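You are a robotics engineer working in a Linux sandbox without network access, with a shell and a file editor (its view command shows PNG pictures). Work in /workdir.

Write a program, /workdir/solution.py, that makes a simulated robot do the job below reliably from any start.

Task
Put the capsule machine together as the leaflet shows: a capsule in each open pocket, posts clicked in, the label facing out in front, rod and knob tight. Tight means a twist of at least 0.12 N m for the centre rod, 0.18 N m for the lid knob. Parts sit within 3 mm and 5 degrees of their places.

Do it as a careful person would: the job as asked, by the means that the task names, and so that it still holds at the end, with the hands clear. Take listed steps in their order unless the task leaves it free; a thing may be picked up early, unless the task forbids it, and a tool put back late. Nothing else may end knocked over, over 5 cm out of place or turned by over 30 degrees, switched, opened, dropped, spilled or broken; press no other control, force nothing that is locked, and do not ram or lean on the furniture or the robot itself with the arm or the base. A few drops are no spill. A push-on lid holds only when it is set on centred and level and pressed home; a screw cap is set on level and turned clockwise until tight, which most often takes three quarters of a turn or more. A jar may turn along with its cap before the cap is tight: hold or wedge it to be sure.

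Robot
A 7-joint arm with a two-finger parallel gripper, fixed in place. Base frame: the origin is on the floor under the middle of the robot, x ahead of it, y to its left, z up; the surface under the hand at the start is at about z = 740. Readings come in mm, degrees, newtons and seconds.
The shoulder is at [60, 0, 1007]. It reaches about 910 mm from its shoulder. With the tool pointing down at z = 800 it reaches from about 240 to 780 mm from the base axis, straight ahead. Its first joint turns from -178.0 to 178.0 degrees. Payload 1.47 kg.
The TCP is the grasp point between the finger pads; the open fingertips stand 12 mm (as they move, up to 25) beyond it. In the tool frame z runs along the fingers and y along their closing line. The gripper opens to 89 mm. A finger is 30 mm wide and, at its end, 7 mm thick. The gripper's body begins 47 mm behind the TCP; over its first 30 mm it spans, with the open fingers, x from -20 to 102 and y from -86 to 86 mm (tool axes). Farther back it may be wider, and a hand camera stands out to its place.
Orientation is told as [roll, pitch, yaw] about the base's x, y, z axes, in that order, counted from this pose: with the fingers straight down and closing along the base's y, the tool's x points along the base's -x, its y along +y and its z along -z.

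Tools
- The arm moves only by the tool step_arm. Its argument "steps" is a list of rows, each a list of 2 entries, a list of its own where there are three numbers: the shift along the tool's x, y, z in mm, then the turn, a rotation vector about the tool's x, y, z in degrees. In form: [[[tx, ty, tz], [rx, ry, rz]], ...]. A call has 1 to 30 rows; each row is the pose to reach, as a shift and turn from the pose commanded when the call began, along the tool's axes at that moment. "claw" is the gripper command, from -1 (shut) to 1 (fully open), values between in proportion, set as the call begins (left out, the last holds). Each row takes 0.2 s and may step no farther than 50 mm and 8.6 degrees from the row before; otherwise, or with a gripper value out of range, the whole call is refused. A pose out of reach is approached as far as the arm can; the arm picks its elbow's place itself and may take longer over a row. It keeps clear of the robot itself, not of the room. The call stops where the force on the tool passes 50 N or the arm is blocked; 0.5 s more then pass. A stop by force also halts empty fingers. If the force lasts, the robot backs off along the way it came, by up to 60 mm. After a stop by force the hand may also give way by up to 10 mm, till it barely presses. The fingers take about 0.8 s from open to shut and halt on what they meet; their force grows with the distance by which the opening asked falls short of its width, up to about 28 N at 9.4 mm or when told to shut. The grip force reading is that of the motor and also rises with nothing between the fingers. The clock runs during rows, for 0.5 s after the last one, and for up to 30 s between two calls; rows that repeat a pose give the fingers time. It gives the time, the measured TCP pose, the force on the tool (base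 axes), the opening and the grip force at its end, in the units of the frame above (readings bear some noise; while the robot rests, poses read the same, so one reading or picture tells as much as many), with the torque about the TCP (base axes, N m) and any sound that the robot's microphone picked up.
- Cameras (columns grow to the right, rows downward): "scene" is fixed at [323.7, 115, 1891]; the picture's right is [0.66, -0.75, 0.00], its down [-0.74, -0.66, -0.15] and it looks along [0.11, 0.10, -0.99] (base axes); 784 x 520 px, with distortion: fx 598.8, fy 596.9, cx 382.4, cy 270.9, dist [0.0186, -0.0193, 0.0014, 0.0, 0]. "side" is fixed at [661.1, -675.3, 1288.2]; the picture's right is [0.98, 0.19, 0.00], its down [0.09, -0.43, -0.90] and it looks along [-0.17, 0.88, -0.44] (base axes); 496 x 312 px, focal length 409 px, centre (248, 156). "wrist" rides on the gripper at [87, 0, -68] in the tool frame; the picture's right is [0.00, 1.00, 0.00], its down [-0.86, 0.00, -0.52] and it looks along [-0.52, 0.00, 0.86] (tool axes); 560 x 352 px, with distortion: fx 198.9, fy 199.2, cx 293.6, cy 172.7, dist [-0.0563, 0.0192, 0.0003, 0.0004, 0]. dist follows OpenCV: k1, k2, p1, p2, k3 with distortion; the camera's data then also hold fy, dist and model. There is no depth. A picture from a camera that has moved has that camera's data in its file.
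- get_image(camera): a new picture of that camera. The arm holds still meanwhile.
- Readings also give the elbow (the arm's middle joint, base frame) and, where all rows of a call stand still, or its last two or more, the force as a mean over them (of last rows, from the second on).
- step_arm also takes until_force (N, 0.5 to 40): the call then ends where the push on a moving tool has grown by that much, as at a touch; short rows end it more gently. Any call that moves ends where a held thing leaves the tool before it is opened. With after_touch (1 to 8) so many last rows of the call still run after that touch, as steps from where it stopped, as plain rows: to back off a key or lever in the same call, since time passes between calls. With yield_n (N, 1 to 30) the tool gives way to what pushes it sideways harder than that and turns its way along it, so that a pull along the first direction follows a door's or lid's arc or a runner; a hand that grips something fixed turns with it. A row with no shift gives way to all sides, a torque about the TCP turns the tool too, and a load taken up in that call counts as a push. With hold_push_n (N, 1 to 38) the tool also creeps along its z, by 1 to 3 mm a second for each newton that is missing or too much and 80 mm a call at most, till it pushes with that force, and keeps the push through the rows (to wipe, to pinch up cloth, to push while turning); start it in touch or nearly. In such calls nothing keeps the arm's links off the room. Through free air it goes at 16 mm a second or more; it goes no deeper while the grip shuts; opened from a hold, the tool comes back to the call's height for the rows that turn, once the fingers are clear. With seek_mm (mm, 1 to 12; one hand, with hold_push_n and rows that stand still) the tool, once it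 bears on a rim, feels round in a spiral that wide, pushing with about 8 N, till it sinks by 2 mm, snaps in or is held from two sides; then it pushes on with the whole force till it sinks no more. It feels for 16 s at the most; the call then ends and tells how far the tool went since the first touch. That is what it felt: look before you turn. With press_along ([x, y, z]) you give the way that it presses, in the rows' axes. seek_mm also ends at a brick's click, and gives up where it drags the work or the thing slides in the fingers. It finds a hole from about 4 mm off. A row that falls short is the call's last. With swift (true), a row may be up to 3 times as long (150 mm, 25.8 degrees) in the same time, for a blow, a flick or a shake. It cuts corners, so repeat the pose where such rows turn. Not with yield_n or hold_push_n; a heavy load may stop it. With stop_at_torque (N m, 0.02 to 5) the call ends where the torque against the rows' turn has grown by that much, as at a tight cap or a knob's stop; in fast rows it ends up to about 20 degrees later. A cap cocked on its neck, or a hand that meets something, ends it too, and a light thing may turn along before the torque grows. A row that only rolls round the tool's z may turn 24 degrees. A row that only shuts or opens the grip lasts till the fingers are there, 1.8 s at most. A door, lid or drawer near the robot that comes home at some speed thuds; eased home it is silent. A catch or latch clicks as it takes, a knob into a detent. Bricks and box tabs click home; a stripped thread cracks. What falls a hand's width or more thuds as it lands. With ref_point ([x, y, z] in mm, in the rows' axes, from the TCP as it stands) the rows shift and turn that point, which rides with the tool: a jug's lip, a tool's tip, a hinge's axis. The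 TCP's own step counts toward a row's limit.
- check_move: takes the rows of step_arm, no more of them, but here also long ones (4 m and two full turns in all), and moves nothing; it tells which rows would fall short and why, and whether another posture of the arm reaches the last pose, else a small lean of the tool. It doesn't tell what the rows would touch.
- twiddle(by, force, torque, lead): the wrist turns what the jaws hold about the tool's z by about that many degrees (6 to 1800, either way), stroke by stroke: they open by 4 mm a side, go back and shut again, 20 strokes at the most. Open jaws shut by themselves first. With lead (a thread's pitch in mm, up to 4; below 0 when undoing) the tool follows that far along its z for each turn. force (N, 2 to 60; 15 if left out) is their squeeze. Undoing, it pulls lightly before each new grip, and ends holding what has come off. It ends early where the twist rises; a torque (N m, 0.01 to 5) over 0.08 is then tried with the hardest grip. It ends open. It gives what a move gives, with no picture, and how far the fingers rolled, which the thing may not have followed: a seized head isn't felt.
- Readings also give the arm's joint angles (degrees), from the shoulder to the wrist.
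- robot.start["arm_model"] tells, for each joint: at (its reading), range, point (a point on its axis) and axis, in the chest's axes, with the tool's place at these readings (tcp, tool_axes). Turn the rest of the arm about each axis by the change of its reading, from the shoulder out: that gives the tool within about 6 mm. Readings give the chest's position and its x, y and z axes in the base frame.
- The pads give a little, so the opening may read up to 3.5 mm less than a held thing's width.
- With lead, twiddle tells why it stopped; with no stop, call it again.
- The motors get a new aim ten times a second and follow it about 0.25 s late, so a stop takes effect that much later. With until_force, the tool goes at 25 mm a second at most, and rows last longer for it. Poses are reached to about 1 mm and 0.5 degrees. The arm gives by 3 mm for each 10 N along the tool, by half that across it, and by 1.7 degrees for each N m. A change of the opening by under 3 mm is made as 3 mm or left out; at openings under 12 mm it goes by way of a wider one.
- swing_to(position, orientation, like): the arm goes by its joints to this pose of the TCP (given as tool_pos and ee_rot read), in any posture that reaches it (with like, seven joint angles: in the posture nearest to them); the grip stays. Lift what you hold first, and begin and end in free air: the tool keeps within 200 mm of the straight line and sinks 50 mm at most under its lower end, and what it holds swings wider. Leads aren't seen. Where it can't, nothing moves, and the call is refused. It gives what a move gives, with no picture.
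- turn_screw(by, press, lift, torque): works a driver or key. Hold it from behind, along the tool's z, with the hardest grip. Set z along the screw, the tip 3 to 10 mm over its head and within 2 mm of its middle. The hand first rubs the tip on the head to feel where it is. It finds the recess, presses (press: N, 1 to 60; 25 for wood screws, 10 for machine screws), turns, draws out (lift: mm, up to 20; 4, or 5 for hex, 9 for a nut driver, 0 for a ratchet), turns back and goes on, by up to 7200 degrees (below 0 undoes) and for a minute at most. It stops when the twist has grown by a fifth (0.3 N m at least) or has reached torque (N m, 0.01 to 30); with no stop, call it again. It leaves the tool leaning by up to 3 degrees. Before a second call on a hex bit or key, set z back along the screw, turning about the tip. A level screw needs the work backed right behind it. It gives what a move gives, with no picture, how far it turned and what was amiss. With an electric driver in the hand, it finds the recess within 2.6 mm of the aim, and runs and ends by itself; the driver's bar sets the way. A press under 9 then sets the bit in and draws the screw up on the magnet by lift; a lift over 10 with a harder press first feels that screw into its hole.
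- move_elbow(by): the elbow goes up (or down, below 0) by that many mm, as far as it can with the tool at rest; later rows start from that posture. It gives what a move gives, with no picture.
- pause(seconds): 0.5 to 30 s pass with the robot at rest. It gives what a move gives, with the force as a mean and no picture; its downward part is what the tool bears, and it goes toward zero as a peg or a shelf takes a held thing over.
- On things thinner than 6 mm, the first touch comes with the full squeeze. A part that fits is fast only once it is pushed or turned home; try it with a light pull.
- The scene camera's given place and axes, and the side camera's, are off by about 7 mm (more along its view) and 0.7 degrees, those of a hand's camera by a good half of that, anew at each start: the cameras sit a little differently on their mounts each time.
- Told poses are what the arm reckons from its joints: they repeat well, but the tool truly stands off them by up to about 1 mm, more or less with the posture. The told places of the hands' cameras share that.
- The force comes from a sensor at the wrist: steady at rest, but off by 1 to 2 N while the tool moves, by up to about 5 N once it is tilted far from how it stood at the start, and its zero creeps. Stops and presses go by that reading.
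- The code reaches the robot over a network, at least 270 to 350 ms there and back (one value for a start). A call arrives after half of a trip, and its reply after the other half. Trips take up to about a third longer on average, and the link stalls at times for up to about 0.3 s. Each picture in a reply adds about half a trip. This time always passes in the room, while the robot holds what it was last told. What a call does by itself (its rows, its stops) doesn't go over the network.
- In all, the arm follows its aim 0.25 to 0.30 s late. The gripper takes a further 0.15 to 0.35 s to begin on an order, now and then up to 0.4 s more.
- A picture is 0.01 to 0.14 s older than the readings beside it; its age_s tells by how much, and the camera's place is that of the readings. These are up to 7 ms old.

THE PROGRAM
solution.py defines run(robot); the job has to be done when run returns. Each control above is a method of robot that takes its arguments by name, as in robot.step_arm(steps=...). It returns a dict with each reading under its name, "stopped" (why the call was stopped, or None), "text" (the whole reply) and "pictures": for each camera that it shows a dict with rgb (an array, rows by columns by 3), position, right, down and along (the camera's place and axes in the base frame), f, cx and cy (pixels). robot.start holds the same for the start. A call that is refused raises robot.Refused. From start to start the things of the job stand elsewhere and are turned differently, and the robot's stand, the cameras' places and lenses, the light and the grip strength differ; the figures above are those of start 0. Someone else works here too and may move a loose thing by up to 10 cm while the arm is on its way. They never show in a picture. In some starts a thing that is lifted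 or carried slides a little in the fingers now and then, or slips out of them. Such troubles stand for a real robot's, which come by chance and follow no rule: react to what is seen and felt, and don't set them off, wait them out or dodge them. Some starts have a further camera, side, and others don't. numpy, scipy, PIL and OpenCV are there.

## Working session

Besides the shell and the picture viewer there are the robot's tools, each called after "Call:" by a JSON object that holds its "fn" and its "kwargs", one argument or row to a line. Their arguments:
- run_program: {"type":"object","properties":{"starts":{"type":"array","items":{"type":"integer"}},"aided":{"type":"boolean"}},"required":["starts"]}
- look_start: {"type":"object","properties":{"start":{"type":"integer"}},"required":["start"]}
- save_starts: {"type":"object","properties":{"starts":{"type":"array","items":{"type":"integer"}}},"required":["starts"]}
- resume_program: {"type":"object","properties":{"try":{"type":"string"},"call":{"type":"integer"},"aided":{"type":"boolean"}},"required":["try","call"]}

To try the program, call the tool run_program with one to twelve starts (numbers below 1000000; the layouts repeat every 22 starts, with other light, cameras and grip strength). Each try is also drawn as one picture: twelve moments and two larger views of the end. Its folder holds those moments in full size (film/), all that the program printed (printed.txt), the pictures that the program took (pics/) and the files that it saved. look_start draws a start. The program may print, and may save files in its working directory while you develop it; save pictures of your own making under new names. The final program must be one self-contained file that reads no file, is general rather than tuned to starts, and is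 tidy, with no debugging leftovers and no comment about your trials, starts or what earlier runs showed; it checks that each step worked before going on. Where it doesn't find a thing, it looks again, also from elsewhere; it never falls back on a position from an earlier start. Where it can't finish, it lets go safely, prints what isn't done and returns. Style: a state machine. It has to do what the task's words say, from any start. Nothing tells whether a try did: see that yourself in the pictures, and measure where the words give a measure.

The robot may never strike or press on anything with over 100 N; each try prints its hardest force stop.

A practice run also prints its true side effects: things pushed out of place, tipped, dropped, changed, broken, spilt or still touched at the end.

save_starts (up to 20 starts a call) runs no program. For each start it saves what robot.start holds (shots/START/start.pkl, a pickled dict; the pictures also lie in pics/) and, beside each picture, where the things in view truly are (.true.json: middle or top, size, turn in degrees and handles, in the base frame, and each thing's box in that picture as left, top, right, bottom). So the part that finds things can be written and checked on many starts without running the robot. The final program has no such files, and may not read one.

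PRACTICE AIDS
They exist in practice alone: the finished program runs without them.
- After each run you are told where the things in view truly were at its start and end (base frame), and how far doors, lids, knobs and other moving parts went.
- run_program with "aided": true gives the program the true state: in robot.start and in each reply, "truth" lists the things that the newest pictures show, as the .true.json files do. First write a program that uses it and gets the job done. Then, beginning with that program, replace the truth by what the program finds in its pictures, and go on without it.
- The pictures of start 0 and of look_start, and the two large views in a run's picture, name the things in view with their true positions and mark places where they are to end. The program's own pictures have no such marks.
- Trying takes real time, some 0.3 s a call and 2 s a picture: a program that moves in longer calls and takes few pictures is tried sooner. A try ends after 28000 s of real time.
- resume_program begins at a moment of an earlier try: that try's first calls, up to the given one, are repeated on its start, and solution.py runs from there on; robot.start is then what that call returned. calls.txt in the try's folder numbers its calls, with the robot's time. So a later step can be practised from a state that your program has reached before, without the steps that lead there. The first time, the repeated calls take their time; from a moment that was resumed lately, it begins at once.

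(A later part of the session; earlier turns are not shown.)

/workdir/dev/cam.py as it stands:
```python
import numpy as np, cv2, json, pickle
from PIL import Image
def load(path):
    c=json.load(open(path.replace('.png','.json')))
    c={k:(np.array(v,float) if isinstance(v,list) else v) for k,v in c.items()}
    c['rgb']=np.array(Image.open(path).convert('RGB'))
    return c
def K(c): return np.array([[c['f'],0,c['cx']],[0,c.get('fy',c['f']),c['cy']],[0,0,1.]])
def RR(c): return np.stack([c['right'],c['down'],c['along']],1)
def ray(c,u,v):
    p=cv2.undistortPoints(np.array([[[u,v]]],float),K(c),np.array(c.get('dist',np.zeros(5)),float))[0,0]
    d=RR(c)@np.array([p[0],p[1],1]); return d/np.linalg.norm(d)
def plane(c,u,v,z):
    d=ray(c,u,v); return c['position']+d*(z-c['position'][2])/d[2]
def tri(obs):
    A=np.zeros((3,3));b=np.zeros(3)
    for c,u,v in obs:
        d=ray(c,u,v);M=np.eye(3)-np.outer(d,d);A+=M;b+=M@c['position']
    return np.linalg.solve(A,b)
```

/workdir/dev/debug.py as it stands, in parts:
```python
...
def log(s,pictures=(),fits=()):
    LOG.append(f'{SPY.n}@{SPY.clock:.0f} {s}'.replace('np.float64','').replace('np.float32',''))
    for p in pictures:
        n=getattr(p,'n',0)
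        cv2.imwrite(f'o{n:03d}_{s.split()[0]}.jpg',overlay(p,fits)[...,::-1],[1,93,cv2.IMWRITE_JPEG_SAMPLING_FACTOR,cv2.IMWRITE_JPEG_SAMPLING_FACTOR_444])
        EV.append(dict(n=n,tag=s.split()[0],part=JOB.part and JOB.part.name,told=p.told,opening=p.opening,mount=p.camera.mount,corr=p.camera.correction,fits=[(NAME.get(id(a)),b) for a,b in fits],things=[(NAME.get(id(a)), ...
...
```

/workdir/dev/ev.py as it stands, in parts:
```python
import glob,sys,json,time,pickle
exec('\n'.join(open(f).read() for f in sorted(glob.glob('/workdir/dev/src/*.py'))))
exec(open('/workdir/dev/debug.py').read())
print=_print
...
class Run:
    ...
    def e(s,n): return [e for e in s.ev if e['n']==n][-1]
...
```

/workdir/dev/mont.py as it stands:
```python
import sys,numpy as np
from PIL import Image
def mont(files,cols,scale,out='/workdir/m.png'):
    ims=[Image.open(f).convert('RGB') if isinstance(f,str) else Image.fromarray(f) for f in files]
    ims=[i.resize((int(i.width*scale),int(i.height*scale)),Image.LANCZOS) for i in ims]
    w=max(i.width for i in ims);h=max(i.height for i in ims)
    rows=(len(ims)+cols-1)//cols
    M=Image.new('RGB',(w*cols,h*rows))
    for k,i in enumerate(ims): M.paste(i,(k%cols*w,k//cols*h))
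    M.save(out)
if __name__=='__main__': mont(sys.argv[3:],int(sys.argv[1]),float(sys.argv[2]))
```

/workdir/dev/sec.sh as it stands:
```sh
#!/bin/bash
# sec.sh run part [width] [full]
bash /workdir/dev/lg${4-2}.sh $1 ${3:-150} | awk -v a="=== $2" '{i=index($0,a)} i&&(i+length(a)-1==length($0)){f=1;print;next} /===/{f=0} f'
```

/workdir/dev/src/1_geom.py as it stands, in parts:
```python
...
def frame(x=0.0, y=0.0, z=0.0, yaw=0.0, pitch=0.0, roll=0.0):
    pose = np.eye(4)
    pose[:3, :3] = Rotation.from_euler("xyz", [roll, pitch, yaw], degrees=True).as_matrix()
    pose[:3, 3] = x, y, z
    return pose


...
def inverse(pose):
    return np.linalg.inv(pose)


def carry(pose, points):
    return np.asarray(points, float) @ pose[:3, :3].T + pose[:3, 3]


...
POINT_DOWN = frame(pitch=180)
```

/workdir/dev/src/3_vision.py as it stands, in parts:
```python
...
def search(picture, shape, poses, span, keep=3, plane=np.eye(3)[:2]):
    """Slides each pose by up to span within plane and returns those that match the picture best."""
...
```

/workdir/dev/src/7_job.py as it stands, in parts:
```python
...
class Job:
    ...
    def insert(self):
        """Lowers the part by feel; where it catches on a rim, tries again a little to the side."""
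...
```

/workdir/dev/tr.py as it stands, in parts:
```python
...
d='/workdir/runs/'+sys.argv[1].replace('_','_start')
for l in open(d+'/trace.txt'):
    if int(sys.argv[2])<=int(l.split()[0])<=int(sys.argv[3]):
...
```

```bash
cd /workdir; for r in 033_start131 033_start133 033_start134 033_start139 033_start141 032_start124; do echo "== $r"; grep -B1 "pane.*fingers ran into" runs/$r/printed.txt | grep -v "^--" | paste - - | cut -c1-170 | awk 'NR%5==1' | head -6; done
```

```text
== 033_start131
post 4: it does not show in its place	front pane: the fingers ran into something
front pane: the fingers ran into something	front pane: the fingers ran into something
plain pane 1: the fingers ran into something	plain pane 1: the fingers ran into something
== 033_start133
front pane: it was put down for a new grip	plain pane 1: the fingers ran into something
plain pane 1: the fingers ran into something	plain pane 1: the fingers ran into something
plain pane 2: the fingers ran into something	plain pane 2: the fingers ran into something
== 033_start134
plain pane 2: it slipped out of the fingers	plain pane 2: the fingers ran into something
plain pane 2: the fingers ran into something	plain pane 3: the fingers ran into something
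plain pane 3: the fingers ran into something	plain pane 3: the fingers ran into something
== 033_start139
front pane: it slipped out of the fingers	plain pane 1: the fingers ran into something
plain pane 1: the fingers ran into something	plain pane 1: the fingers ran into something
plain pane 2: the fingers ran into something	plain pane 2: the fingers ran into something
== 033_start141
front pane: it slipped out of the fingers	plain pane 1: the fingers ran into something
plain pane 1: the fingers ran into something	plain pane 1: the fingers ran into something
plain pane 2: the fingers ran into something	plain pane 2: the fingers ran into something
== 032_start124
front pane: the fingers shut to 0.0 mm instead of 3 mm	plain pane 1: the fingers ran into something
plain pane 1: the fingers ran into something	plain pane 1: the fingers ran into something
plain pane 2: the fingers ran into something	plain pane 2: the fingers ran into something
```

```bash
cd /workdir; cat > dev/t17.py <<'EOF'
# finger tip vs true pane tops at every pane pick (touch or not)
import sys;sys.path.insert(0,'/workdir/dev')
from ev import *
import re
for name in sys.argv[1:]:
    r=Run(name.replace('_','_start'));print('==',name);k=0
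    for l in open(r.d+'/trace.txt'):
        if "'until_force': 6" not in l: continue
        n=int(l.split()[0]);es=[e for e in r.ev if n-6<e['n']<n and e['tag']=='close' and 'pane' in e['part'] and e['truth']]
        if not es: continue
        m=re.search(r'-> t \S+ (\[.*?\]) (\[.*?\]) F (\[.*?\]) M (\[.*?\]) w (\S+)',l);pos,rot=eval(m[1]),eval(m[2]);tool=frame(*pos,*rot[::-1])@POINT_DOWN
        out=[]
        for t in es[-1]['truth']:
            if 'pane' in t['name'] and abs(t['centre'][2]-797)<8:
                out.append((round(carry(inverse(tool),t['centre'])[1],1),round(t['tilt'],1)))
        touch='TOUCH' in l;k=k+1 if touch else 0
        if k<3 or k%6==0: print(n,es[-1]['part'],'TOUCH' if touch else 'ok','z',pos[2],'roll',rot[0],'w',m[5],sorted(out))
EOF
python3 dev/t17.py 033_131 033_133 033_139 | sed 's/np.float64//g'; python3 - <<'EOF'
import pickle
ev=pickle.load(open('/workdir/runs/033_start131/ev.pkl','rb'))
print([t for t in [e for e in ev if e['n']==826][-1]['truth'] if 'pane' in t['name']][:2])
EOF
grep "^829 " runs/033_start131/trace.txt
```

```text
== 033_131
829 front pane TOUCH z 868.1 roll 8.0 w 13.7 [((-106.1), 4), ((-68.4), 4), ((-30.7), 4), ((-0.9), 7)]
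851 front pane TOUCH z 867.2 roll 7.8 w 14.0 [((-106.5), 4), ((-68.8), 4), ((-30.1), 7), ((-1.3), 7)]
939 front pane TOUCH z 867.3 roll 7.5 w 14.4 [((-106.0), 4), ((-68.3), 4), ((-29.6), 7), ((-0.8), 7)]
1059 plain pane 1 TOUCH z 867.6 roll -8.1 w 14.4 [((-73.9), 5), ((-36.2), 5), ((1.4), 7), ((30.2), 7)]
1191 plain pane 1 TOUCH z 867.8 roll -8.0 w 13.7 [((-73.5), 7), ((-35.9), 7), ((1.8), 7), ((30.6), 7)]
1289 plain pane 2 ok z 846.8 roll -7.2 w 14.0 [((-37.1), 7), ((0.7), 7), ((38.4), 7), ((67.2), 7)]
1317 plain pane 3 ok z 847.0 roll -5.5 w 13.7 [((-1.3), 7), ((74.4), 7), ((102.3), 7)]
== 033_133
550 front pane ok z 847.7 roll 1.7 w 13.5 [((2.2), 4), ((39.8), 4), ((78.2), 4), ((115.9), 4)]
699 front pane ok z 847.2 roll -7.4 w 14.0 [((1.5), 7), ((39.6), 7), ((67.8), 6), ((105.2), 6)]
730 plain pane 1 TOUCH z 865.5 roll 5.7 w 14.0 [((-65.6), 7), ((-27.3), 7), ((0.9), 7)]
752 plain pane 1 TOUCH z 865.6 roll 6.7 w 13.5 [((-65.5), 7), ((-28.0), 7), ((0.9), 7)]
842 plain pane 1 TOUCH z 865.0 roll 4.3 w 14.3 [((-63.9), 7), ((-26.2), 7), ((2.8), 7)]
963 plain pane 2 TOUCH z 864.5 roll -2.9 w 13.5 [((-41.0), 7), ((-3.2), 7), ((25.8), 7)]
1097 plain pane 2 TOUCH z 866.1 roll -8.2 w 14.0 [((-36.0), 7), ((1.4), 7), ((29.5), 7)]
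1196 plain pane 3 ok z 847.2 roll -3.5 w 14.3 [((-3.0), 7), ((34.7), 7), ((63.1), 7)]
== 033_139
490 front pane ok z 846.8 roll -1.2 w 14.4 [((-115.2), 4), ((-77.3), 4), ((-39.5), 4), ((-1.8), 4)]
518 front pane ok z 846.6 roll 7.9 w 14.0 [((-106.1), 4), ((-67.6), 4), ((-38.3), 7), ((-0.8), 7)]
551 plain pane 1 TOUCH z 866.3 roll 7.6 w 13.6 [((-68.6), 4), ((-31.3), 4), ((-2.0), 7)]
573 plain pane 1 TOUCH z 865.9 roll 7.7 w 14.0 [((-67.6), 4), ((-29.1), 7), ((-1.0), 7)]
661 plain pane 1 TOUCH z 865.7 roll 7.7 w 13.6 [((-67.2), 5), ((-28.7), 7), ((-0.5), 7)]
781 plain pane 2 TOUCH z 865.4 roll -5.3 w 14.0 [((-38.0), 7), ((-0.1), 7), ((28.0), 7)]
913 plain pane 2 TOUCH z 865.7 roll -7.5 w 13.6 [((-36.1), 7), ((1.7), 7), ((29.9), 7)]
1011 plain pane 3 ok z 846.8 roll -7.9 w 14.0 [((1.3), 7), ((39.0), 7), ((67.1), 7)]
[{'name': 'plain pane', 'centre': [556.0, 247.0, 797.0], 'size': [132.0, 3.0, 99.0], 'yaw': -3.0, 'tilt': 4, 'foot_top_z': [748.0, 847.0]}, {'name': 'plain pane', 'centre': [554.0, 209.0, 797.0], 'size': [132.0, 3.0, 99.0], 'yaw': -3.0, 'tilt': 4, 'foot_top_z': [748.0, 847.0]}]
829 step_arm {'steps': (10, [[0.0, -0.0, 36.0], [-0.0, 0.0, 0.0]]), 'until_force': 6} -> t 1878.7 [552.9, 149.9, 868.1] [8.0, 0.2, 177.0] F [1.1, 0.7, 0.8] M [-0.08, 0.2, -0.04] w 13.7 q [22.1, 17.0, -2.6, 111.9, -8.3, 54.3, 27.6] stopped in row 7: TOUCH
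```

```bash
cd /workdir; for r in 134 135 138; do echo == $r; bash dev/sec.sh 033_start$r "centre rod" 170 | head -42; done
```

```text
== 134
509@1063 === centre rod
509@1063 plan grip [0 0 156.8 / 0 0 0] pinch [ . 11.] 
515@1072 close q .87 change [-.6 -.5 0 / 0 0 0] at [268.3 340.9 748 / 0 0 -121.6]
519@1080 FORCED transit
519@1080 grip w 7.6 F [0, .5, 0] miss [ .2 -.2  . ]
520@1082 lifted F [-.1, .3, -1.1]
522@1086 DROP up 153 side 99
523@1087   ! step_arm heard: thud
centre rod: it slipped out of the fingers
533@1101 machine q .85 [-.2 .4 0 / 0 0 -.3]
539@1115 search .45 .75 .74 [369 330.9 760.6 / 97.7 -43.1 92.5]
545@1147 confirm .76 [368.8 331 761.4 / -98.1 43 -87.9]
545@1147 plan grip [19 0 80 / 0 90 0] pinch [-9. 19.] 
549@1158 close q .70 change [-3.9 1.3 .1 / .5 1.8 0] at [368.6 329.6 757.5 / -179.2 -85.9 7.4]
549@1158 plan grip [19 0 80 / 0 90 0] pinch [-9. 19.] 
553@1168 grip w 21.3 F [-.1, .3, .6] miss [-.3 -.8  .4]
554@1170 lifted F [0, 0, -.7]
558@1182 inhand q .61 [-.4 -.2 .3 / 0 0 0] slid q .48 [-.1 -.1 .8 / 0 0 0] w 21.3
centre rod: the machine is not where it was
564@1210 inhand q .60 [-.3 0 .3 / 0 0 0] slid q .64 [-2.8 0 -2.4 / 0 0 0] w 21.3
566@1212 inhand q .50 [-.2 .1 .3 / 0 0 0] slid q .60 [.3 0 .2 / 0 -4.3 0] w 21.3
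568@1218 sunk [.7 -.3 30.3 / .1 -.1 .1] F [-.4, -1.4, .9]
570@1220 sunk [.8 .2 30 / .1 -.1 .1] F [-.5, -.9, .8]
   ...(19) 604@1274 sunk [2.5 -1.6 .3 / 0 -.2 .1] F [-.8, -.6, .6]
centre rod: it was put down for a new grip
615@1295 machine q .83 [-.1 .2 0 / 0 0 -.3]
621@1308 search .83 [266.8 341.1 749.5 / 2 -.9 58.3]
621@1308 confirm .70 [269.9 336.5 749.5 / 0 0 58.3]
621@1308 plan grip [0 0 156.8 / 0 0 0] pinch [ . 11.] 
625@1318 close q .84 change [.2 .3 0 / 0 0 0] at [270.1 336.7 749.5 / 0 0 -121.7]
629@1326 grip w 7.6 F [-2.6, 1.4, .6] miss [-.4  .3  . ]
630@1328 lifted F [-.1, .2, -1]
634@1336 inhand q .50 [-.2 -.1 -.1 / 0 0 0] slid q .51 [-.1 -.1 -1.8 / 0 0 0] w 7.3
636@1345 sunk [.1 -.8 8.8 / 0 -.1 -.1] F [0, -.4, .5]
637@1405 twiddle 974.5 fingers rolled: 880 | strokes: 8
638@1466 twiddle 970.9 fingers rolled: 900 | strokes: 6
639@1523   ! twiddle fingers rolled: 543 | strokes: 6 | stopped: it turns too hard, or the strokes slip, at about .11 N m
639@1523 twiddle 968.1 fingers rolled: 543 | strokes: 6 | stopped: it turns too hard, or the strokes slip, at about .11 N m
646@1536 top -.4 F [.2, -.1, .4] lean 0
674@1585 torques [0, .12, .12, .12, .15, .15, .14, .16, .12, .08, .08, -.01, .1, .14, .15, .15, .17, .13, .19, .19] zero -.08 -.10 -> .19
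centre rod: tight at .19 N m
== 135
351@912 === centre rod
351@912 plan grip [0 0 156.8 / 0 0 0] pinch [ . 11.] 
centre rod: the rack is not where it was
361@926 machine q .78 [.2 .2 0 / 0 0 0]
367@939 search .69 .49 .55 [206.1 441.3 748 / 0 0 43]
367@939 confirm .56 [206 441.7 748 / 0 0 43]
centre rod: what looked like it is something else
373@966 machine q .79 [.1 .1 0 / 0 0 0]
380@982 search .61 .51 .55 [205.1 441 760 / 0 0 43.3]
380@982 confirm .48 [205 440.5 760 / 0 0 43.3]
centre rod: what looked like it is something else
386@1012 machine q .77 [.1 .1 0 / 0 0 .1]
392@1024 search .55 .47 .60 [201.4 445.4 772 / 0 0 43.2]
392@1024 confirm .50 [201.4 445 772 / 0 0 43.2]
centre rod: what looked like it is something else
398@1053 machine q .80 [.2 -.1 0 / 0 0 .1]
404@1066 search .58 .45 .47 [211 438.9 768 / 0 0 43.2]
404@1066 confirm .53 [211 438.9 768 / 0 0 43.2]
404@1066 plan grip [0 0 156.8 / 0 0 0] pinch [ . 11.] 
centre rod: the rack is not where it was
414@1101 machine q .77 [.2 .1 0 / 0 0 0]
421@1117 search .50 .57 .50 [161.8 453.8 751.1 / -3.9 -16.4 177]
421@1117 confirm .53 [162.7 455.2 753.9 / 4.4 15.7 -3]
421@1117 plan grip [0 0 156.8 / 0 0 0] pinch [ . 11.] 
425@1148 close q .46 change [7.7 7.3 5 / 1.2 -4.2 -.1] at [165.6 444.4 757.3 / -14.7 -8.3 -122.3]
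425@1148 plan grip [0 0 156.8 / 0 0 0] pinch [ . 11.] 
centre rod: the fingers shut to 10.4 mm instead of 7.5 mm
438@1170 machine q .79 [0 -.1 0 / 0 0 0]
444@1184 search .53 .61 .54 [207.2 413 751.4 / 2.3 12.2 87.6]
444@1184 confirm .54 [201.8 421.4 753.3 / -1.4 -12.1 -92.4]
444@1184 plan grip [0 0 156.8 / 0 0 0] pinch [ . 11.] 
448@1211 close q .65 change [-6.9 -6.2 -1 / -3.4 1 -.1] at [196.8 428.8 750.9 / -3.4 -11.2 -99.3]
448@1211 plan grip [0 0 156.8 / 0 0 0] pinch [ . 11.] 
452@1220 grip w 7.5 F [-1.3, .9, .7] miss [.1 .3 .5]
453@1222 lifted F [-.6, .6, -.8]
457@1229 inhand q .40 [.1 -.1 .1 / 0 0 0] slid q .58 [0 -.1 -4.3 / 0 0 0] w 7.5
462@1249 settled -1.1 fit [0 -.2 -4.3 / 0 0 0]
467@1258 inhand q .35 [.2 0 .1 / 0 0 0] slid q .46 [11.9 .1 -.2 / 0 0 0] w 7.5
470@1267 sunk [1 .4 25.6 / .2 -.2 0] F [-.5, -.4, .7]
473@1272 sunk [.6 -.2 25.3 / 0 .2 -.1] F [-1, .2, .9]
   ...(25) 542@1372 sunk [-2.5 .6 24.2 / -.2 0 .3] F [-.7, .2, .7]
centre rod: it does not go in
== 138
293@782 === centre rod
293@782 plan grip [0 0 156.8 / 0 0 0] pinch [ . 11.] 
297@789 close q .82 change [-.4 -.2 0 / 0 0 0] at [373.8 69.2 748 / 0 0 -167]
301@798 FORCED transit
301@798 grip w 7.2 F [-.2, .6, -.5] miss [-.3  .3  .2]
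302@800 lifted F [-.2, .5, -1.7]
304@804 DROP up 155 side 145
305@806   ! step_arm heard: thud
centre rod: it slipped out of the fingers
315@821 machine q .86 [-.2 0 0 / 0 0 0]
321@835 search .45 .87 [448.2 -63 738.3 / -16.6 -76.6 -51.1]
327@861 confirm .75 [448.9 -63.4 741.1 / 17 76.9 129.4]
327@861 plan grip [19 0 80 / 0 90 0] pinch [-9. 19.] 
332@876 close q .56 change [-1.8 -.5 -.4 / 0 .1 0] at [448.4 -63.6 739.2 / 0 -77.4 -68]
332@876 plan grip [19 0 80 / 0 90 0] pinch [-9. 19.] 
336@888 grip w 21.6 F [-.2, .4, -.4] miss [-.1  .6 -.1]
337@890 lifted F [-.3, .4, -2.2]
342@904 inhand q .68 [.1 -.1 0 / 0 0 0] slid q .60 [.1 -.1 0 / 0 0 0] w 21.6
centre rod: the machine is not where it was
347@924 inhand q .34 [.1 -.2 0 / 0 0 0] slid q .59 [5 -.2 -2.5 / 0 -7.3 0] w 21.2
349@926 inhand q .26 [.3 -.2 .2 / 0 0 0] slid q .46 [2.5 .1 -.1 / 0 -6.3 0] w 21.2
351@934 sunk [-3.2 -.3 -.6 / -.2 0 -.1] F [-.8, .4, -.3]
centre rod: it was put down for a new grip
361@950 machine q .87 [-.2 .2 0 / 0 0 0]
367@963 search .74 .79 .79 [585.2 -142.7 757.5 / -176.4 -84.7 106.4]
367@963 confirm .72 [585.3 -142.6 757.5 / -176.3 -84.7 106.4]
367@963 plan grip [19 0 80 / 0 90 0] pinch [-9. 19.] 
371@992 close q .60 change [-.1 .4 -.7 / .1 .8 0] at [585.9 -143.2 757.5 / -179.8 -85.5 110]
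371@992 plan grip [19 0 80 / 0 90 0] pinch [-9. 19.] 
375@1003 grip w 21.2 F [-.1, .7, -.8] miss [.3 .4 .1]
376@1005 lifted F [-.1, .6, -2]
381@1018 inhand q .60 [-.1 -.1 .1 / 0 0 0] slid q .49 [-.1 -.1 .1 / 0 0 0] w 21.2
centre rod: the machine is not where it was
386@1038 inhand q .60 [-.1 -.1 -.2 / 0 0 0] slid q .70 [-.1 -.2 -.7 / 0 0 0] w 21.2
388@1045 sunk [.1 0 .1 / -.1 .1 .1] F [-.3, .6, -.5]
centre rod: it was put down for a new grip
398@1061 machine q .84 [-.1 .2 0 / 0 0 0]
404@1075 search .73 .72 .74 [592 -143.8 755.9 / -178.7 -85.8 108.7]
404@1075 confirm .75 [592 -143.9 755.9 / -178.7 -85.9 108.7]
404@1075 plan grip [19 0 80 / 0 90 0] pinch [-9. 19.] 
408@1106 close q .58 change [-1.5 -.7 -.5 / -.2 .5 0] at [591.6 -144.7 754.4 / 179.8 -86.4 110]
408@1106 plan grip [19 0 80 / 0 90 0] pinch [-9. 19.] 
```

```bash
cd /workdir; grep -E "^(342|381)@" runs/033_start138/log.txt; grep -E "^558@" runs/033_start134/log.txt;  grep -E "^35[1-9]@" runs/033_start135/log.txt; python3 - <<'EOF'
import cv2,numpy as np
ims=[cv2.resize(cv2.imread(f),None,fx=.6,fy=.6) for f in ['runs/033_start138/o342_inhand.jpg','runs/033_start134/o558_inhand.jpg','runs/033_start135/o367_search.jpg','runs/033_start135/o361_search.jpg']]
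cv2.imwrite('m.png',np.vstack([np.hstack(ims[:2]),np.hstack(ims[2:])]))
EOF
cat dev/src/3_vision.py
```

```text
342@904 inhand q 0.68 [0.1 -0.1 0.0 / 0.0 -0.0 -0.0] slid q 0.60 [0.1 -0.1 0.0 / 0.0 -0.0 -0.0] w 21.6
342@904 body q 0.00 machine body [0.0 0.0 0.0 / 0.0 0.0 -0.0]
342@904 SETBACK
381@1018 inhand q 0.60 [-0.1 -0.1 0.1 / 0.0 0.0 0.0] slid q 0.49 [-0.1 -0.1 0.1 / 0.0 0.0 0.0] w 21.2
381@1018 body q 0.00 machine body [0.0 0.0 0.0 / 0.0 0.0 -0.0]
381@1018 SETBACK
558@1182 inhand q 0.61 [-0.4 -0.2 0.3 / 0.0 0.0 0.0] slid q 0.48 [-0.1 -0.1 0.8 / -0.0 0.0 -0.0] w 21.3
558@1182 body q 0.00 machine body [-0.0 0.0 0.0 / 0.0 0.0 -0.0]
558@1182 SETBACK
351@912 body q 0.65 machine body [0.2 0.6 0.0 / 0.0 0.0 0.0]
351@912 placed q 0.63 [-0.3 0.2 0.0 / 0.0 0.0 -0.0]
351@912 === centre rod
351@912 plan grip [-0.0 0.0 156.8 / 0.0 -0.0 0.0] pinch [ 0. 11.] 
355@918 body q 0.59 rack [0.2 0.5 0.0 / 0.0 0.0 -0.1]
355@918 SETBACK
# ---------------------------------------------------------------- pictures

TABLE_TINT = np.array([0.83, 1.0, 0.93], np.float32)
DIRECTIONS = 8


class Camera:
    """Holds the correction between a camera's told place and its true one."""

    def __init__(self, mount=None):
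        self.mount = mount
        self.correction = np.eye(4)


class Picture:
    def __init__(self, data, camera, opening=None):
        self.camera, self.opening = camera, opening
        self.told = np.eye(4)
        self.told[:3] = np.c_[data["right"], data["down"], data["along"], data["position"]]
        self.focal = np.array([data["f"], data.get("fy", data["f"])], float)
        self.centre = np.array([data["cx"], data["cy"]], float) - 0.5
        self.dist = np.array(data.get("dist", np.zeros(5)), float)
        rgb = cv2.GaussianBlur(np.asarray(data["rgb"], np.float32), (0, 0), 0.6)
        green = (rgb[..., 1] > 1.08 * rgb[..., 0] + 2) & (rgb[..., 1] > 0.97 * rgb[..., 2])
        table = np.median(rgb[green], axis=0) if green.mean() > 0.02 else 120 * TABLE_TINT
        self.rgb = rgb * (TABLE_TINT / table).astype(np.float32)    # the table's green becomes 1

    @property
    def pose(self):
        return self.told @ self.camera.correction

    @property
    def tool(self):
        return self.told @ inverse(self.camera.mount)

    def pixels(self, points):
        """Where points in the camera's frame show."""
        depth = np.maximum(points[..., 2], 5)
        x, y = np.clip(points[..., 0] / depth, -3, 3), np.clip(points[..., 1] / depth, -3, 3)
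        k1, k2, p1, p2, _ = self.dist
        r = x * x + y * y
        grow = 1 + r * (k1 + r * k2)
        return np.stack([x * grow + 2 * p1 * x * y + p2 * (r + 2 * x * x),
                         y * grow + 2 * p2 * x * y + p1 * (r + 2 * y * y)], -1) * self.focal + self.centre

    def project(self, points):
        return self.pixels(carry(inverse(self.pose), points))

    def on_level(self, pixels, z):
        """The points at height z that show at these pixels."""
        flat = (np.reshape(pixels, (-1, 1, 2)) - self.centre) / self.focal
        flat = cv2.undistortPoints(flat, np.eye(3), self.dist)[:, 0]
        rays = np.c_[flat, np.ones(len(flat))] @ self.pose[:3, :3].T
        eye = self.pose[:3, 3]
        return eye + rays * ((z - eye[2]) / np.minimum(rays[:, 2:], -1e-3))

    @cached_property
    def clear(self):
        """1 where the picture is not hidden by the hand."""
        mask = np.zeros(self.rgb.shape[:2], np.uint8)
        mask[4:-4, 4:-4] = 1
        if self.opening is not None:
            mask[-28:] = 0
            to_camera = inverse(self.camera.mount @ self.camera.correction)
            cube = np.array(list(itertools.product((-1, 1), repeat=3)))
            for solid in np.array(fingers(self.opening)):
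                corners = self.pixels(carry(to_camera, solid[:3] + cube * (solid[3:6] + 0.8)))
                cv2.fillConvexPoly(mask, cv2.convexHull(np.round(corners).astype(np.int32)), 0)
        return mask

    @cached_property
    def colours(self):
        hue, sat, value = cv2.split(cv2.cvtColor(cv2.GaussianBlur(self.rgb, (0, 0), 0.7), cv2.COLOR_RGB2HSV))
        green = (hue > 100) & (hue < 190) & (sat > 0.09)
        masks = {
            "green": green & (sat < 0.4) & (value > 0.3),
            "red": ((hue < 14) | (hue > 345)) & (sat > 0.42),
            "pink": (hue > 295) & (hue < 352) & (sat > 0.14) & (sat < 0.62) & (value > 0.6),
            "wood": (hue > 20) & (hue < 50) & (sat > 0.2) & (sat < 0.66),
            "orange": (hue > 8) & (hue < 34) & (sat > 0.55),
            "yellow": (hue > 40) & (hue < 64) & (sat > 0.55),
            "straw": (hue > 47) & (hue < 80) & (sat > 0.22) & (sat <= 0.55),
            "blue": (hue > 200) & (hue < 245) & (sat > 0.35) & (value > 0.3),
            "black": (value < 0.28) | ((value < 0.7) & (sat < 0.3) & ~green),
            "pale": (sat < 0.14) & (value > 0.65) & ~green,
        }
        return {name: mask.astype(np.uint8) for name, mask in masks.items()}

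    @cached_property
    def edge_maps(self):
        """Edge strength from 0 to 1, one map for each direction of the edge's normal."""
        gx, gy = (cv2.Sobel(self.rgb, cv2.CV_32F, *order, scale=1 / 8) for order in ((1, 0), (0, 1)))
        total = np.sqrt((gx * gx + gy * gy).sum(2)) + 1e-6
        maps = []
        for k in range(DIRECTIONS):
            nx, ny, _ = heading(180 * k / DIRECTIONS).astype(np.float32)
            share = np.linalg.norm(gx * nx + gy * ny, axis=2) / total
            maps.append(share ** 8 * total ** 2 / (total ** 2 + 0.06 ** 2))
        return np.array(maps)

    @cached_property
    def sheen(self):
        """Two maps in which bright metal shows: where it is pale, and where it is lighter than all round."""
        light = np.uint8(100 * np.minimum(self.rgb.max(2), 2))
        glints = (light / 100 - cv2.medianBlur(light, 15) / 100) * (1 - (self.colours["red"] | self.colours["wood"]))
        return np.array([0.45 * self.colours["pale"], glints]) * self.clear

    def lookup(self, image, pixels, *layer):
        height, width = self.clear.shape
        u = np.clip(pixels[..., 0] + 0.5, 0, width - 1).astype(int)
        v = np.clip(pixels[..., 1] + 0.5, 0, height - 1).astype(int)
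        return image[(*layer, v, u)]

    def blobs(self, colour, z, smallest, largest):
        """Middles, at height z, of the patches of a colour whose area in mm^2 is within bounds."""
        mask = cv2.morphologyEx(self.colours[colour] & self.clear, cv2.MORPH_OPEN, np.ones((3, 3)))
        count, _, stats, middles = cv2.connectedComponentsWithStats(mask)
        found = []
        for i in range(1, count):
            a, b, c = self.on_level(middles[i] + [[0, 0], [1, 0], [0, 1]], z)
            if smallest < stats[i, cv2.CC_STAT_AREA] * abs(np.cross(b - a, c - a)[2]) < largest:
                found.append(a)
        return found

    def nearest_edges(self, pixels, normals, reach):
        """Offset along each normal to the most likely edge, and that edge's strength."""
        offsets = np.arange(-reach - 1, reach + 1.01, 0.25)
        probes = (pixels[:, None] + offsets[:, None] * normals[:, None]).astype(np.float32)
        profile = cv2.remap(self.rgb, probes[..., 0], probes[..., 1], cv2.INTER_CUBIC)
        slope = np.linalg.norm(profile[:, 4:] - profile[:, :-4], axis=2)
        before, middle, after = slope[:, :-2], slope[:, 1:-1], slope[:, 2:]
        offsets = offsets[3:-3]
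        peaks = middle * ((middle >= before) & (middle > after))
        best = (peaks * np.exp(-(offsets / reach) ** 2)).argmax(1)
        at = np.arange(len(best)), best
        bend = np.minimum(before[at] - 2 * middle[at] + after[at], -1e-9)
        return offsets[best] + np.clip(0.125 * (before[at] - after[at]) / bend, -0.2, 0.2), peaks[at]


# ---------------------------------------------------------------- model fitting

WEAKEST_EDGE = 0.035
TIPPED = 15.0


def distance_to(points, things, limit=100.0):
    """Distance, up to a limit, from each point to the nearest of things, given as (shape, pose)."""
    nearest = np.full(points.shape[:-1], float(limit))
    for shape, pose in things:
        away = points - carry(pose, shape.middle)
        close = np.einsum("...i,...i", away, away) < (shape.radius + np.maximum(nearest, 0)) ** 2
        if close.any():
            nearest[close] = np.minimum(nearest[close], shape.distance(carry(inverse(pose), points[close])))
    return nearest


def in_sight(points, eye, things):
    seen = np.ones(len(points), bool)
    for shape, pose in things:
        back = inverse(pose)
        seen &= ~shape.hides(carry(back, points), carry(back, eye))
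    return seen


def facing(edges, eye):
    """Which edge samples count for an eye, given in the shape's frame."""
    view = eye - edges[:, :3]
    return edges[:, 7] * view[..., 2] * (view[..., 0] * edges[:, 4] - view[..., 1] * edges[:, 3]) <= 0


def thinned(rows, limit):
    return rows[np.linspace(0, len(rows) - 1, min(limit, len(rows))).astype(int)]


def visible_edges(picture, shape, pose, others=(), every=False):
    """Points and directions, in the shape's frame, of the edge samples that face the camera."""
    eye = carry(inverse(pose), picture.pose[:3, 3])
    edges = shape.all_edges if every or tilt_of(pose) > TIPPED else shape.edges
    edges = edges[facing(edges, eye)]
    points = edges[:, :3] + edges[:, 6:7] * unit(np.cross(edges[:, 3:6], edges[:, :3] - eye))
    seen = in_sight(carry(pose, points), picture.pose[:3, 3], [(shape, pose), *others])
    return points[seen], edges[seen, 3:6]


def outline_in(picture, to_camera, points, directions):
    """Pixels and normals of edge samples."""
    pixels = picture.pixels(carry(to_camera, points))
    along = unit(picture.pixels(carry(to_camera, points + 0.1 * directions)) - pixels)
    return pixels, along[:, ::-1] * [-1, 1]


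def fit_edges(views, to_cameras, spread, reaches):
    """Finds the values that lay the edge samples of views on the pictures' edges.

    views lists (picture, points, directions); to_cameras(values) gives for each view the pose of
    its samples in the camera; spread tells how far from zero each value is expected to be.
    Returns the values and the share of samples that lie on an edge."""
    spread = np.array(spread, float)
    free = np.flatnonzero(spread)
    values, support = np.zeros(len(spread)), 0.0
    for reach in reaches:
        poses = to_cameras(values)
        nudged = [to_cameras(values + 0.01 * np.eye(len(values))[i]) for i in free]
        slopes, misses, strengths = [], [], []
        for k, (picture, points, directions) in enumerate(views):
            pixels, normals = outline_in(picture, poses[k], points, directions)
            shown = picture.lookup(picture.clear, pixels) > 0
            if not shown.any():
                continue
            points, pixels, normals = points[shown], pixels[shown], normals[shown]
            miss, strength = picture.nearest_edges(pixels, normals, reach)
            moves = [((picture.pixels(carry(n[k], points)) - pixels) * normals).sum(1) for n in nudged]
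            slopes.append(np.transpose(moves) / 0.01)
            misses.append(miss)
            strengths.append(strength)
        if sum(map(len, misses)) < 8:
            return values, 0.0
        slope, miss, strength = np.vstack(slopes), np.concatenate(misses), np.concatenate(strengths)
        trust = np.clip(strength / WEAKEST_EDGE - 0.7, 0, 2)
        step = np.zeros(len(free))
        for scale in (reach, reach / 2, reach / 4, reach / 4):
            weight = trust / (1 + ((miss - slope @ step) / scale) ** 2)
            stiffness = slope.T @ (slope * weight[:, None]) + np.diag(spread[free] ** -2)
            step = np.linalg.solve(stiffness, slope.T @ (weight * miss) - values[free] / spread[free] ** 2)
        values[free] += step
        support = np.mean((abs(miss - slope @ step) < 0.7) & (strength > WEAKEST_EDGE))
    return values, support


def refine(pictures, shape, pose, spread=(5, 5, 0, 0, 0, 5), others=(), axes=None, reaches=(3, 2, 1.5, 1.2)):
    """Fits a thing's pose, letting it shift along and turn about axes (the base's if left out)."""
    if axes is None:
        axes = frame(*carry(pose, [0, 0, shape.middle[2]]))
    views = [(p, *visible_edges(p, shape, pose, others)) for p in pictures]
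    cameras, rest = [inverse(p.pose) @ axes for p in pictures], inverse(axes) @ pose
    values, support = fit_edges(views, lambda v: [c @ twist(v) @ rest for c in cameras], spread, reaches)
    return axes @ twist(values) @ rest, support


def colour_worth(pictures, shape, pose, others=()):
    """How well a thing's painted points show their colour, up to 1."""
    hits = []
    for picture, (colour, points) in itertools.product(pictures, shape.paints.items()):
        points = carry(pose, points)
        pixels = picture.project(points[in_sight(points, picture.pose[:3, 3], others)])
        hits.extend(picture.lookup(picture.colours[colour], pixels[picture.lookup(picture.clear, pixels) > 0]))
    return min(1.0, 0.15 + (np.mean(hits) if len(hits) > 6 else not shape.paints))


def search(picture, shape, poses, span, keep=3, plane=np.eye(3)[:2]):
    """Slides each pose by up to span within plane and returns those that match the picture best."""
    middle = carry(poses[0], [0, 0, shape.height])
    scale = np.linalg.norm(picture.project(middle + plane) - picture.project(middle), axis=1).max()
    count = int(np.clip(span * scale / 1.5, 1, 10))
    steps = np.linspace(-span, span, 2 * count + 1)
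    shifts = np.array(list(itertools.product(steps, steps))) @ plane
    moves = (shifts @ picture.pose[:3, :3])[:, None].astype(np.float32)

    def score(image, points, *layer):
        pixels = picture.pixels(points.astype(np.float32) + moves)
        shown = picture.lookup(picture.clear, pixels) > 0
        return np.where(shown, picture.lookup(image, pixels, *layer), 0.3).mean(1)

    ranked = []
    for pose in poses:
        to_camera = inverse(picture.pose) @ pose
        points, directions = (thinned(rows, 100) for rows in visible_edges(picture, shape, pose))
        if len(points) < 6:
            continue
        normals = outline_in(picture, to_camera, points, directions)[1]
        layer = np.round(np.arctan2(normals[:, 1], normals[:, 0]) / np.pi * DIRECTIONS).astype(int)
        total = score(picture.edge_maps, carry(to_camera, points), layer % DIRECTIONS)
        for colour, painted in shape.paints.items():
            total += 0.6 * score(picture.colours[colour], carry(to_camera, painted))
        ranked.append((total.max(), shifted(pose, shifts[total.argmax()])))
    ranked.sort(key=lambda entry: -entry[0])
    return [pose for _, pose in ranked[:keep]]


def locate(pictures, shape, poses, span, spread=(5, 5, 0, 0, 0, 5), others=(), keep=3):
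    """The best fit near any of poses, searched in the first picture, and its quality from 0 to 1."""
    best = poses[0], 0.0
    for start in search(pictures[0], shape, poses, span, keep):
        pose, quality = refine(pictures, shape, start, spread, others)
        quality *= colour_worth(pictures, shape, pose, others)
        if quality > best[1]:
            best = pose, quality
    return best


def all_turns(shape, point, z=TABLE):
    """Upright poses at a point that cover every way a thing can be turned."""
    step = np.clip(500 / shape.radius, 3, 10)
    turns = np.arange(0, 360 / shape.symmetry, step) if shape.symmetry else [0]
    return [frame(point[0], point[1], z, turn) for turn in turns]


def by_view(pictures, point):
    """The pictures that show a point, those that look straightest down on it first."""
    around = np.asarray(point) + [[x, y, 0] for x, y in [(0, 0), *oblong(25, 25)]]

    def badness(picture):
        hidden = 1 - picture.lookup(picture.clear, picture.project(around)).mean()
        return hidden + unit(point - picture.pose[:3, 3])[2]
    return sorted((p for p in pictures if badness(p) < 0), key=badness)


def calibrate(pictures, body):
    """Fits the hand camera's correction along with the body's pose; returns that pose and the support."""
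    camera = pictures[0].camera
    for reaches in ((12, 9, 6, 4), (3, 2, 1.5, 1.2, 1.2)):
        views = [(p, *visible_edges(p, BODY, body)) for p in pictures]
        cameras = [inverse(p.pose) @ body for p in pictures]
        values, support = fit_edges(views, lambda v: [inverse(twist(v)) @ c @ twist(v[6:]) for c in cameras],
                                    (4, 4, 4, 0.4, 0.4, 0.4, 8, 8, 0, 0, 0, 3), reaches)
        camera.correction, body = camera.correction @ twist(values), body @ twist(values[6:])
        for picture in pictures:
            vars(picture).pop("clear", None)
    return body, support




def fit_in_hand(picture, shape, held, pinch, doubt, may_sink):
    """A held part's pose in the tool's frame.

    One view tells little along its line of sight. So a move between the pads is believed only
    where it fits clearly better than none, and a slide downward most readily."""
    gripped, axes = picture.tool @ held, picture.tool @ pinch
    axes = axes @ frame(pitch=np.degrees(np.arctan2(axes[2, 0], axes[2, 2])))
    is_broad = shape in (MECHANISM, DECK, WHEEL, BRUSH, LID)
    crosswise = abs(shape.all_edges[:, 3:6] @ held[1, :3]) > 0.5
    drawn = shape if is_broad else shape.drawn_as(shape.all_edges[crosswise & (shape.all_edges[:, 6] == 0)])

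    def fit(start, across, down, swing, cost):
        spread = (across, 0.5, down, 0.2, swing, 0.2 * bool(shape.symmetry))
        pose, quality = refine([picture], drawn, start, spread, axes=axes, reaches=(2, 1.5, 1.2))
        change = inverse(axes) @ pose @ inverse(gripped) @ axes
        cost += abs(np.r_[change[[0, 2], 3], turn_of(change)[1]]) @ [0.02, 0.004, 0.008]
        return pose, quality - doubt * cost

    pose, worth = fit(gripped, 1, 0.5, 0.7, 0) if is_broad else fit(gripped, 0.3, 0.3, 0.1, 0)
    swung = [axes @ frame(pitch=pitch) @ inverse(axes) @ gripped for pitch in range(-30, 31)]
    fits = [fit(start, 0.3 + across, 2 if may_sink else 0.5, swing, 0.03 + 0.12 * max(across, swing))
            for across, (starts, swing) in itertools.product((0, 1), (([gripped], 0.1), (swung, 1)))
            for start in search(picture, drawn, starts, 12, 4, (axes[:3, [0, 2]] * [across, may_sink]).T)]
    slid, slid_worth = max(fits, key=lambda entry: entry[1], default=(pose, 0))
    log(f"inhand q {worth:.2f} {show(inverse(axes) @ pose @ inverse(gripped) @ axes)} slid q {slid_worth:.2f} {show(inverse(axes) @ slid @ inverse(gripped) @ axes)} w {picture.opening}", [picture], [(shape, pose), (shape, slid)])  #D
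    if shape is not PANE and slid_worth > max(worth, 0.45):
        return inverse(picture.tool) @ slid
    return inverse(picture.tool) @ pose if is_broad and worth > 0.55 else held
```

View /workdir/m.png

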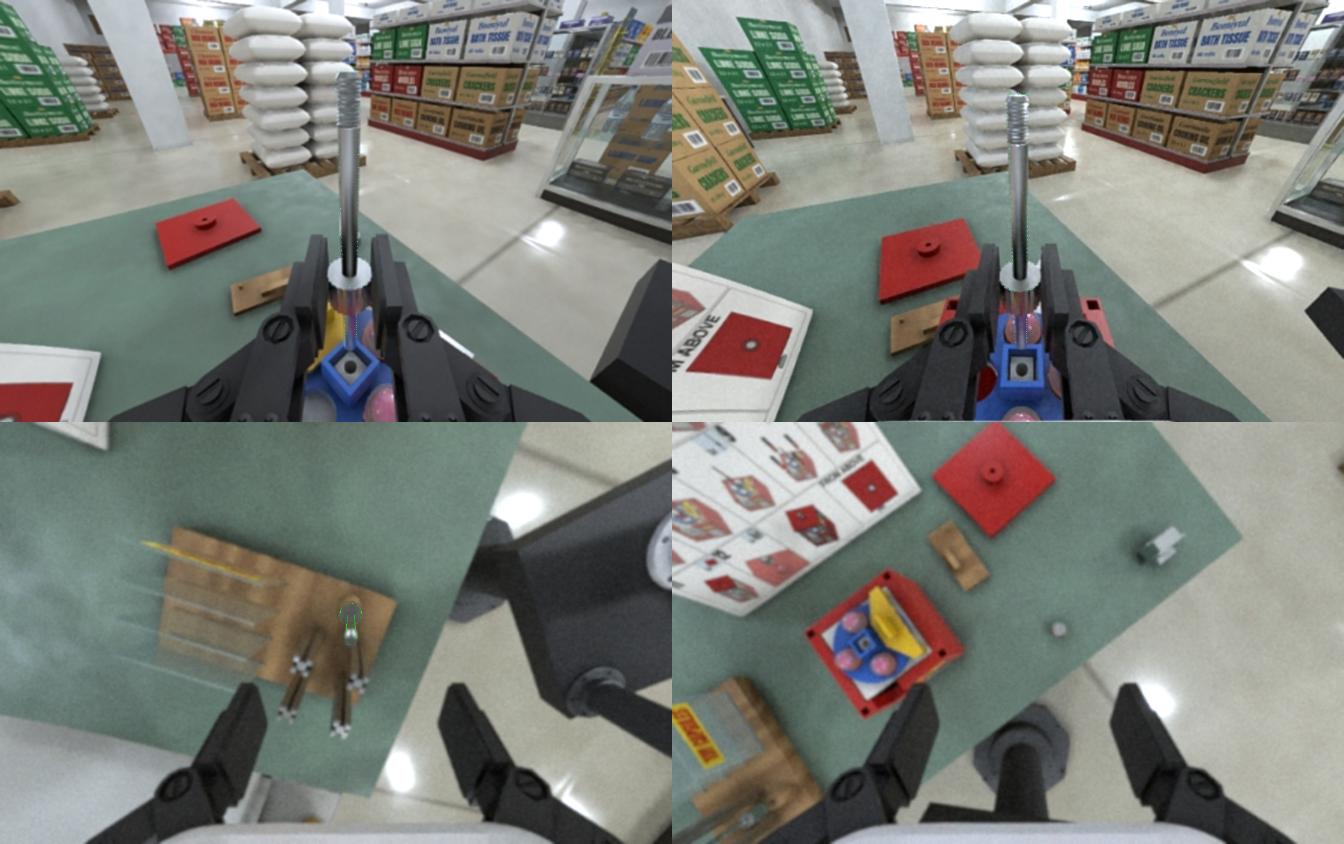

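```bash
cd /workdir; python3 - <<'EOF'
import glob,re,numpy as np
for d in sorted(glob.glob('runs/0[23][0-9]_*')):
    if d[5:8]<'029': continue
    try: L=open(d+'/log.txt').read()
    except: continue
    q=[(float(a),np.hypot(float(x),float(y))) for a,x,y in re.findall(r'body q (\S+) rack \[(\S+) (\S+)',L)]
    b=[float(a) for a in re.findall(r'body q (\S+) machine',L)]
    cal=re.findall(r'calibrated (\S+)',L)
    if q: print(d[5:],'cal',cal[:1],'rack n',len(q),'med %.2f'%np.median([a for a,_ in q]),'low',[(a,round(float(s),1)) for a,s in q if a<.66][:6],'body med %.2f'%np.median(b),'low',[a for a in b if a<.5][:5])
EOF
```

```text
030_start36 cal ['0.89'] rack n 15 med 0.86 low [(0.02, 1.2)] body med 0.84 low [0.18, 0.21, 0.22, 0.16]
030_start39 cal ['0.90'] rack n 10 med 0.89 low [] body med 0.86 low []
030_start41 cal ['0.87'] rack n 9 med 0.81 low [] body med 0.80 low [0.44]
030_start42 cal ['0.91'] rack n 9 med 0.87 low [] body med 0.85 low []
030_start43 cal ['0.90'] rack n 9 med 0.86 low [] body med 0.81 low []
030_start44 cal ['0.89'] rack n 9 med 0.86 low [(0.61, 0.1)] body med 0.85 low []
030_start47 cal ['0.90'] rack n 9 med 0.80 low [(0.65, 0.8)] body med 0.79 low []
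030_start55 cal ['0.90'] rack n 1 med 0.84 low [] body med 0.93 low []
030_start60 cal ['0.89'] rack n 9 med 0.90 low [] body med 0.87 low []
030_start62 cal ['0.89'] rack n 9 med 0.86 low [] body med 0.86 low []
030_start71 cal ['0.98'] rack n 9 med 0.88 low [] body med 0.85 low []
030_start78 cal ['0.90'] rack n 9 med 0.87 low [] body med 0.83 low []
031_start100 cal ['0.89'] rack n 9 med 0.90 low [] body med 0.78 low []
031_start101 cal ['0.88'] rack n 17 med 0.90 low [(0.18, 0.7)] body med 0.74 low []
031_start102 cal ['0.88'] rack n 10 med 0.82 low [] body med 0.79 low []
031_start103 cal ['0.96'] rack n 10 med 0.89 low [] body med 0.79 low []
031_start104 cal ['0.87'] rack n 9 med 0.83 low [] body med 0.74 low []
031_start105 cal ['0.90'] rack n 10 med 0.84 low [] body med 0.79 low []
031_start106 cal ['0.87'] rack n 15 med 0.87 low [] body med 0.75 low []
031_start107 cal ['0.88'] rack n 11 med 0.84 low [] body med 0.81 low [0.48]
031_start108 cal ['0.87'] rack n 8 med 0.87 low [] body med 0.73 low [0.48]
031_start109 cal ['0.85'] rack n 13 med 0.78 low [(0.44, 3.8)] body med 0.77 low []
031_start110 cal ['0.90'] rack n 10 med 0.90 low [] body med 0.89 low []
031_start111 cal ['0.90'] rack n 16 med 0.84 low [(0.6, 0.8)] body med 0.76 low []
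032_start113 cal ['0.91'] rack n 2 med 0.78 low [] body med 0.93 low [0.0]
032_start115 cal ['0.96'] rack n 13 med 0.84 low [] body med 0.82 low []
032_start116 cal ['0.79'] rack n 13 med 0.76 low [(0.62, 0.5), (0.63, 0.8)] body med 0.80 low [0.39]
032_start117 cal ['0.91'] rack n 10 med 0.91 low [] body med 0.88 low []
032_start119 cal ['0.86'] rack n 10 med 0.76 low [] body med 0.79 low []
032_start121 cal ['0.85'] rack n 16 med 0.80 low [] body med 0.77 low []
032_start124 cal ['0.92'] rack n 29 med 0.87 low [] body med 0.87 low []
032_start125 cal ['0.95'] rack n 10 med 0.83 low [] body med 0.79 low []
033_start130 cal ['0.88'] rack n 9 med 0.90 low [] body med 0.80 low []
033_start131 cal ['0.90'] rack n 29 med 0.86 low [] body med 0.82 low [0.0, 0.0]
033_start133 cal ['0.89'] rack n 31 med 0.86 low [] body med 0.86 low []
033_start134 cal ['0.97'] rack n 31 med 0.95 low [] body med 0.84 low [0.0]
033_start135 cal ['0.86'] rack n 3 med 0.59 low [(0.59, 0.5), (0.57, 0.7), (0.61, 1.1)] body med 0.77 low [0.0]
033_start136 cal ['0.86'] rack n 10 med 0.84 low [(0.63, 0.4)] body med 0.83 low [0.0]
033_start138 cal ['0.89'] rack n 1 med 0.86 low [] body med 0.84 low [0.0, 0.0, 0.0, 0.0, 0.0]
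033_start139 cal ['0.90'] rack n 31 med 0.90 low [] body med 0.87 low []
033_start141 cal ['0.91'] rack n 31 med 0.87 low [] body med 0.91 low []
```

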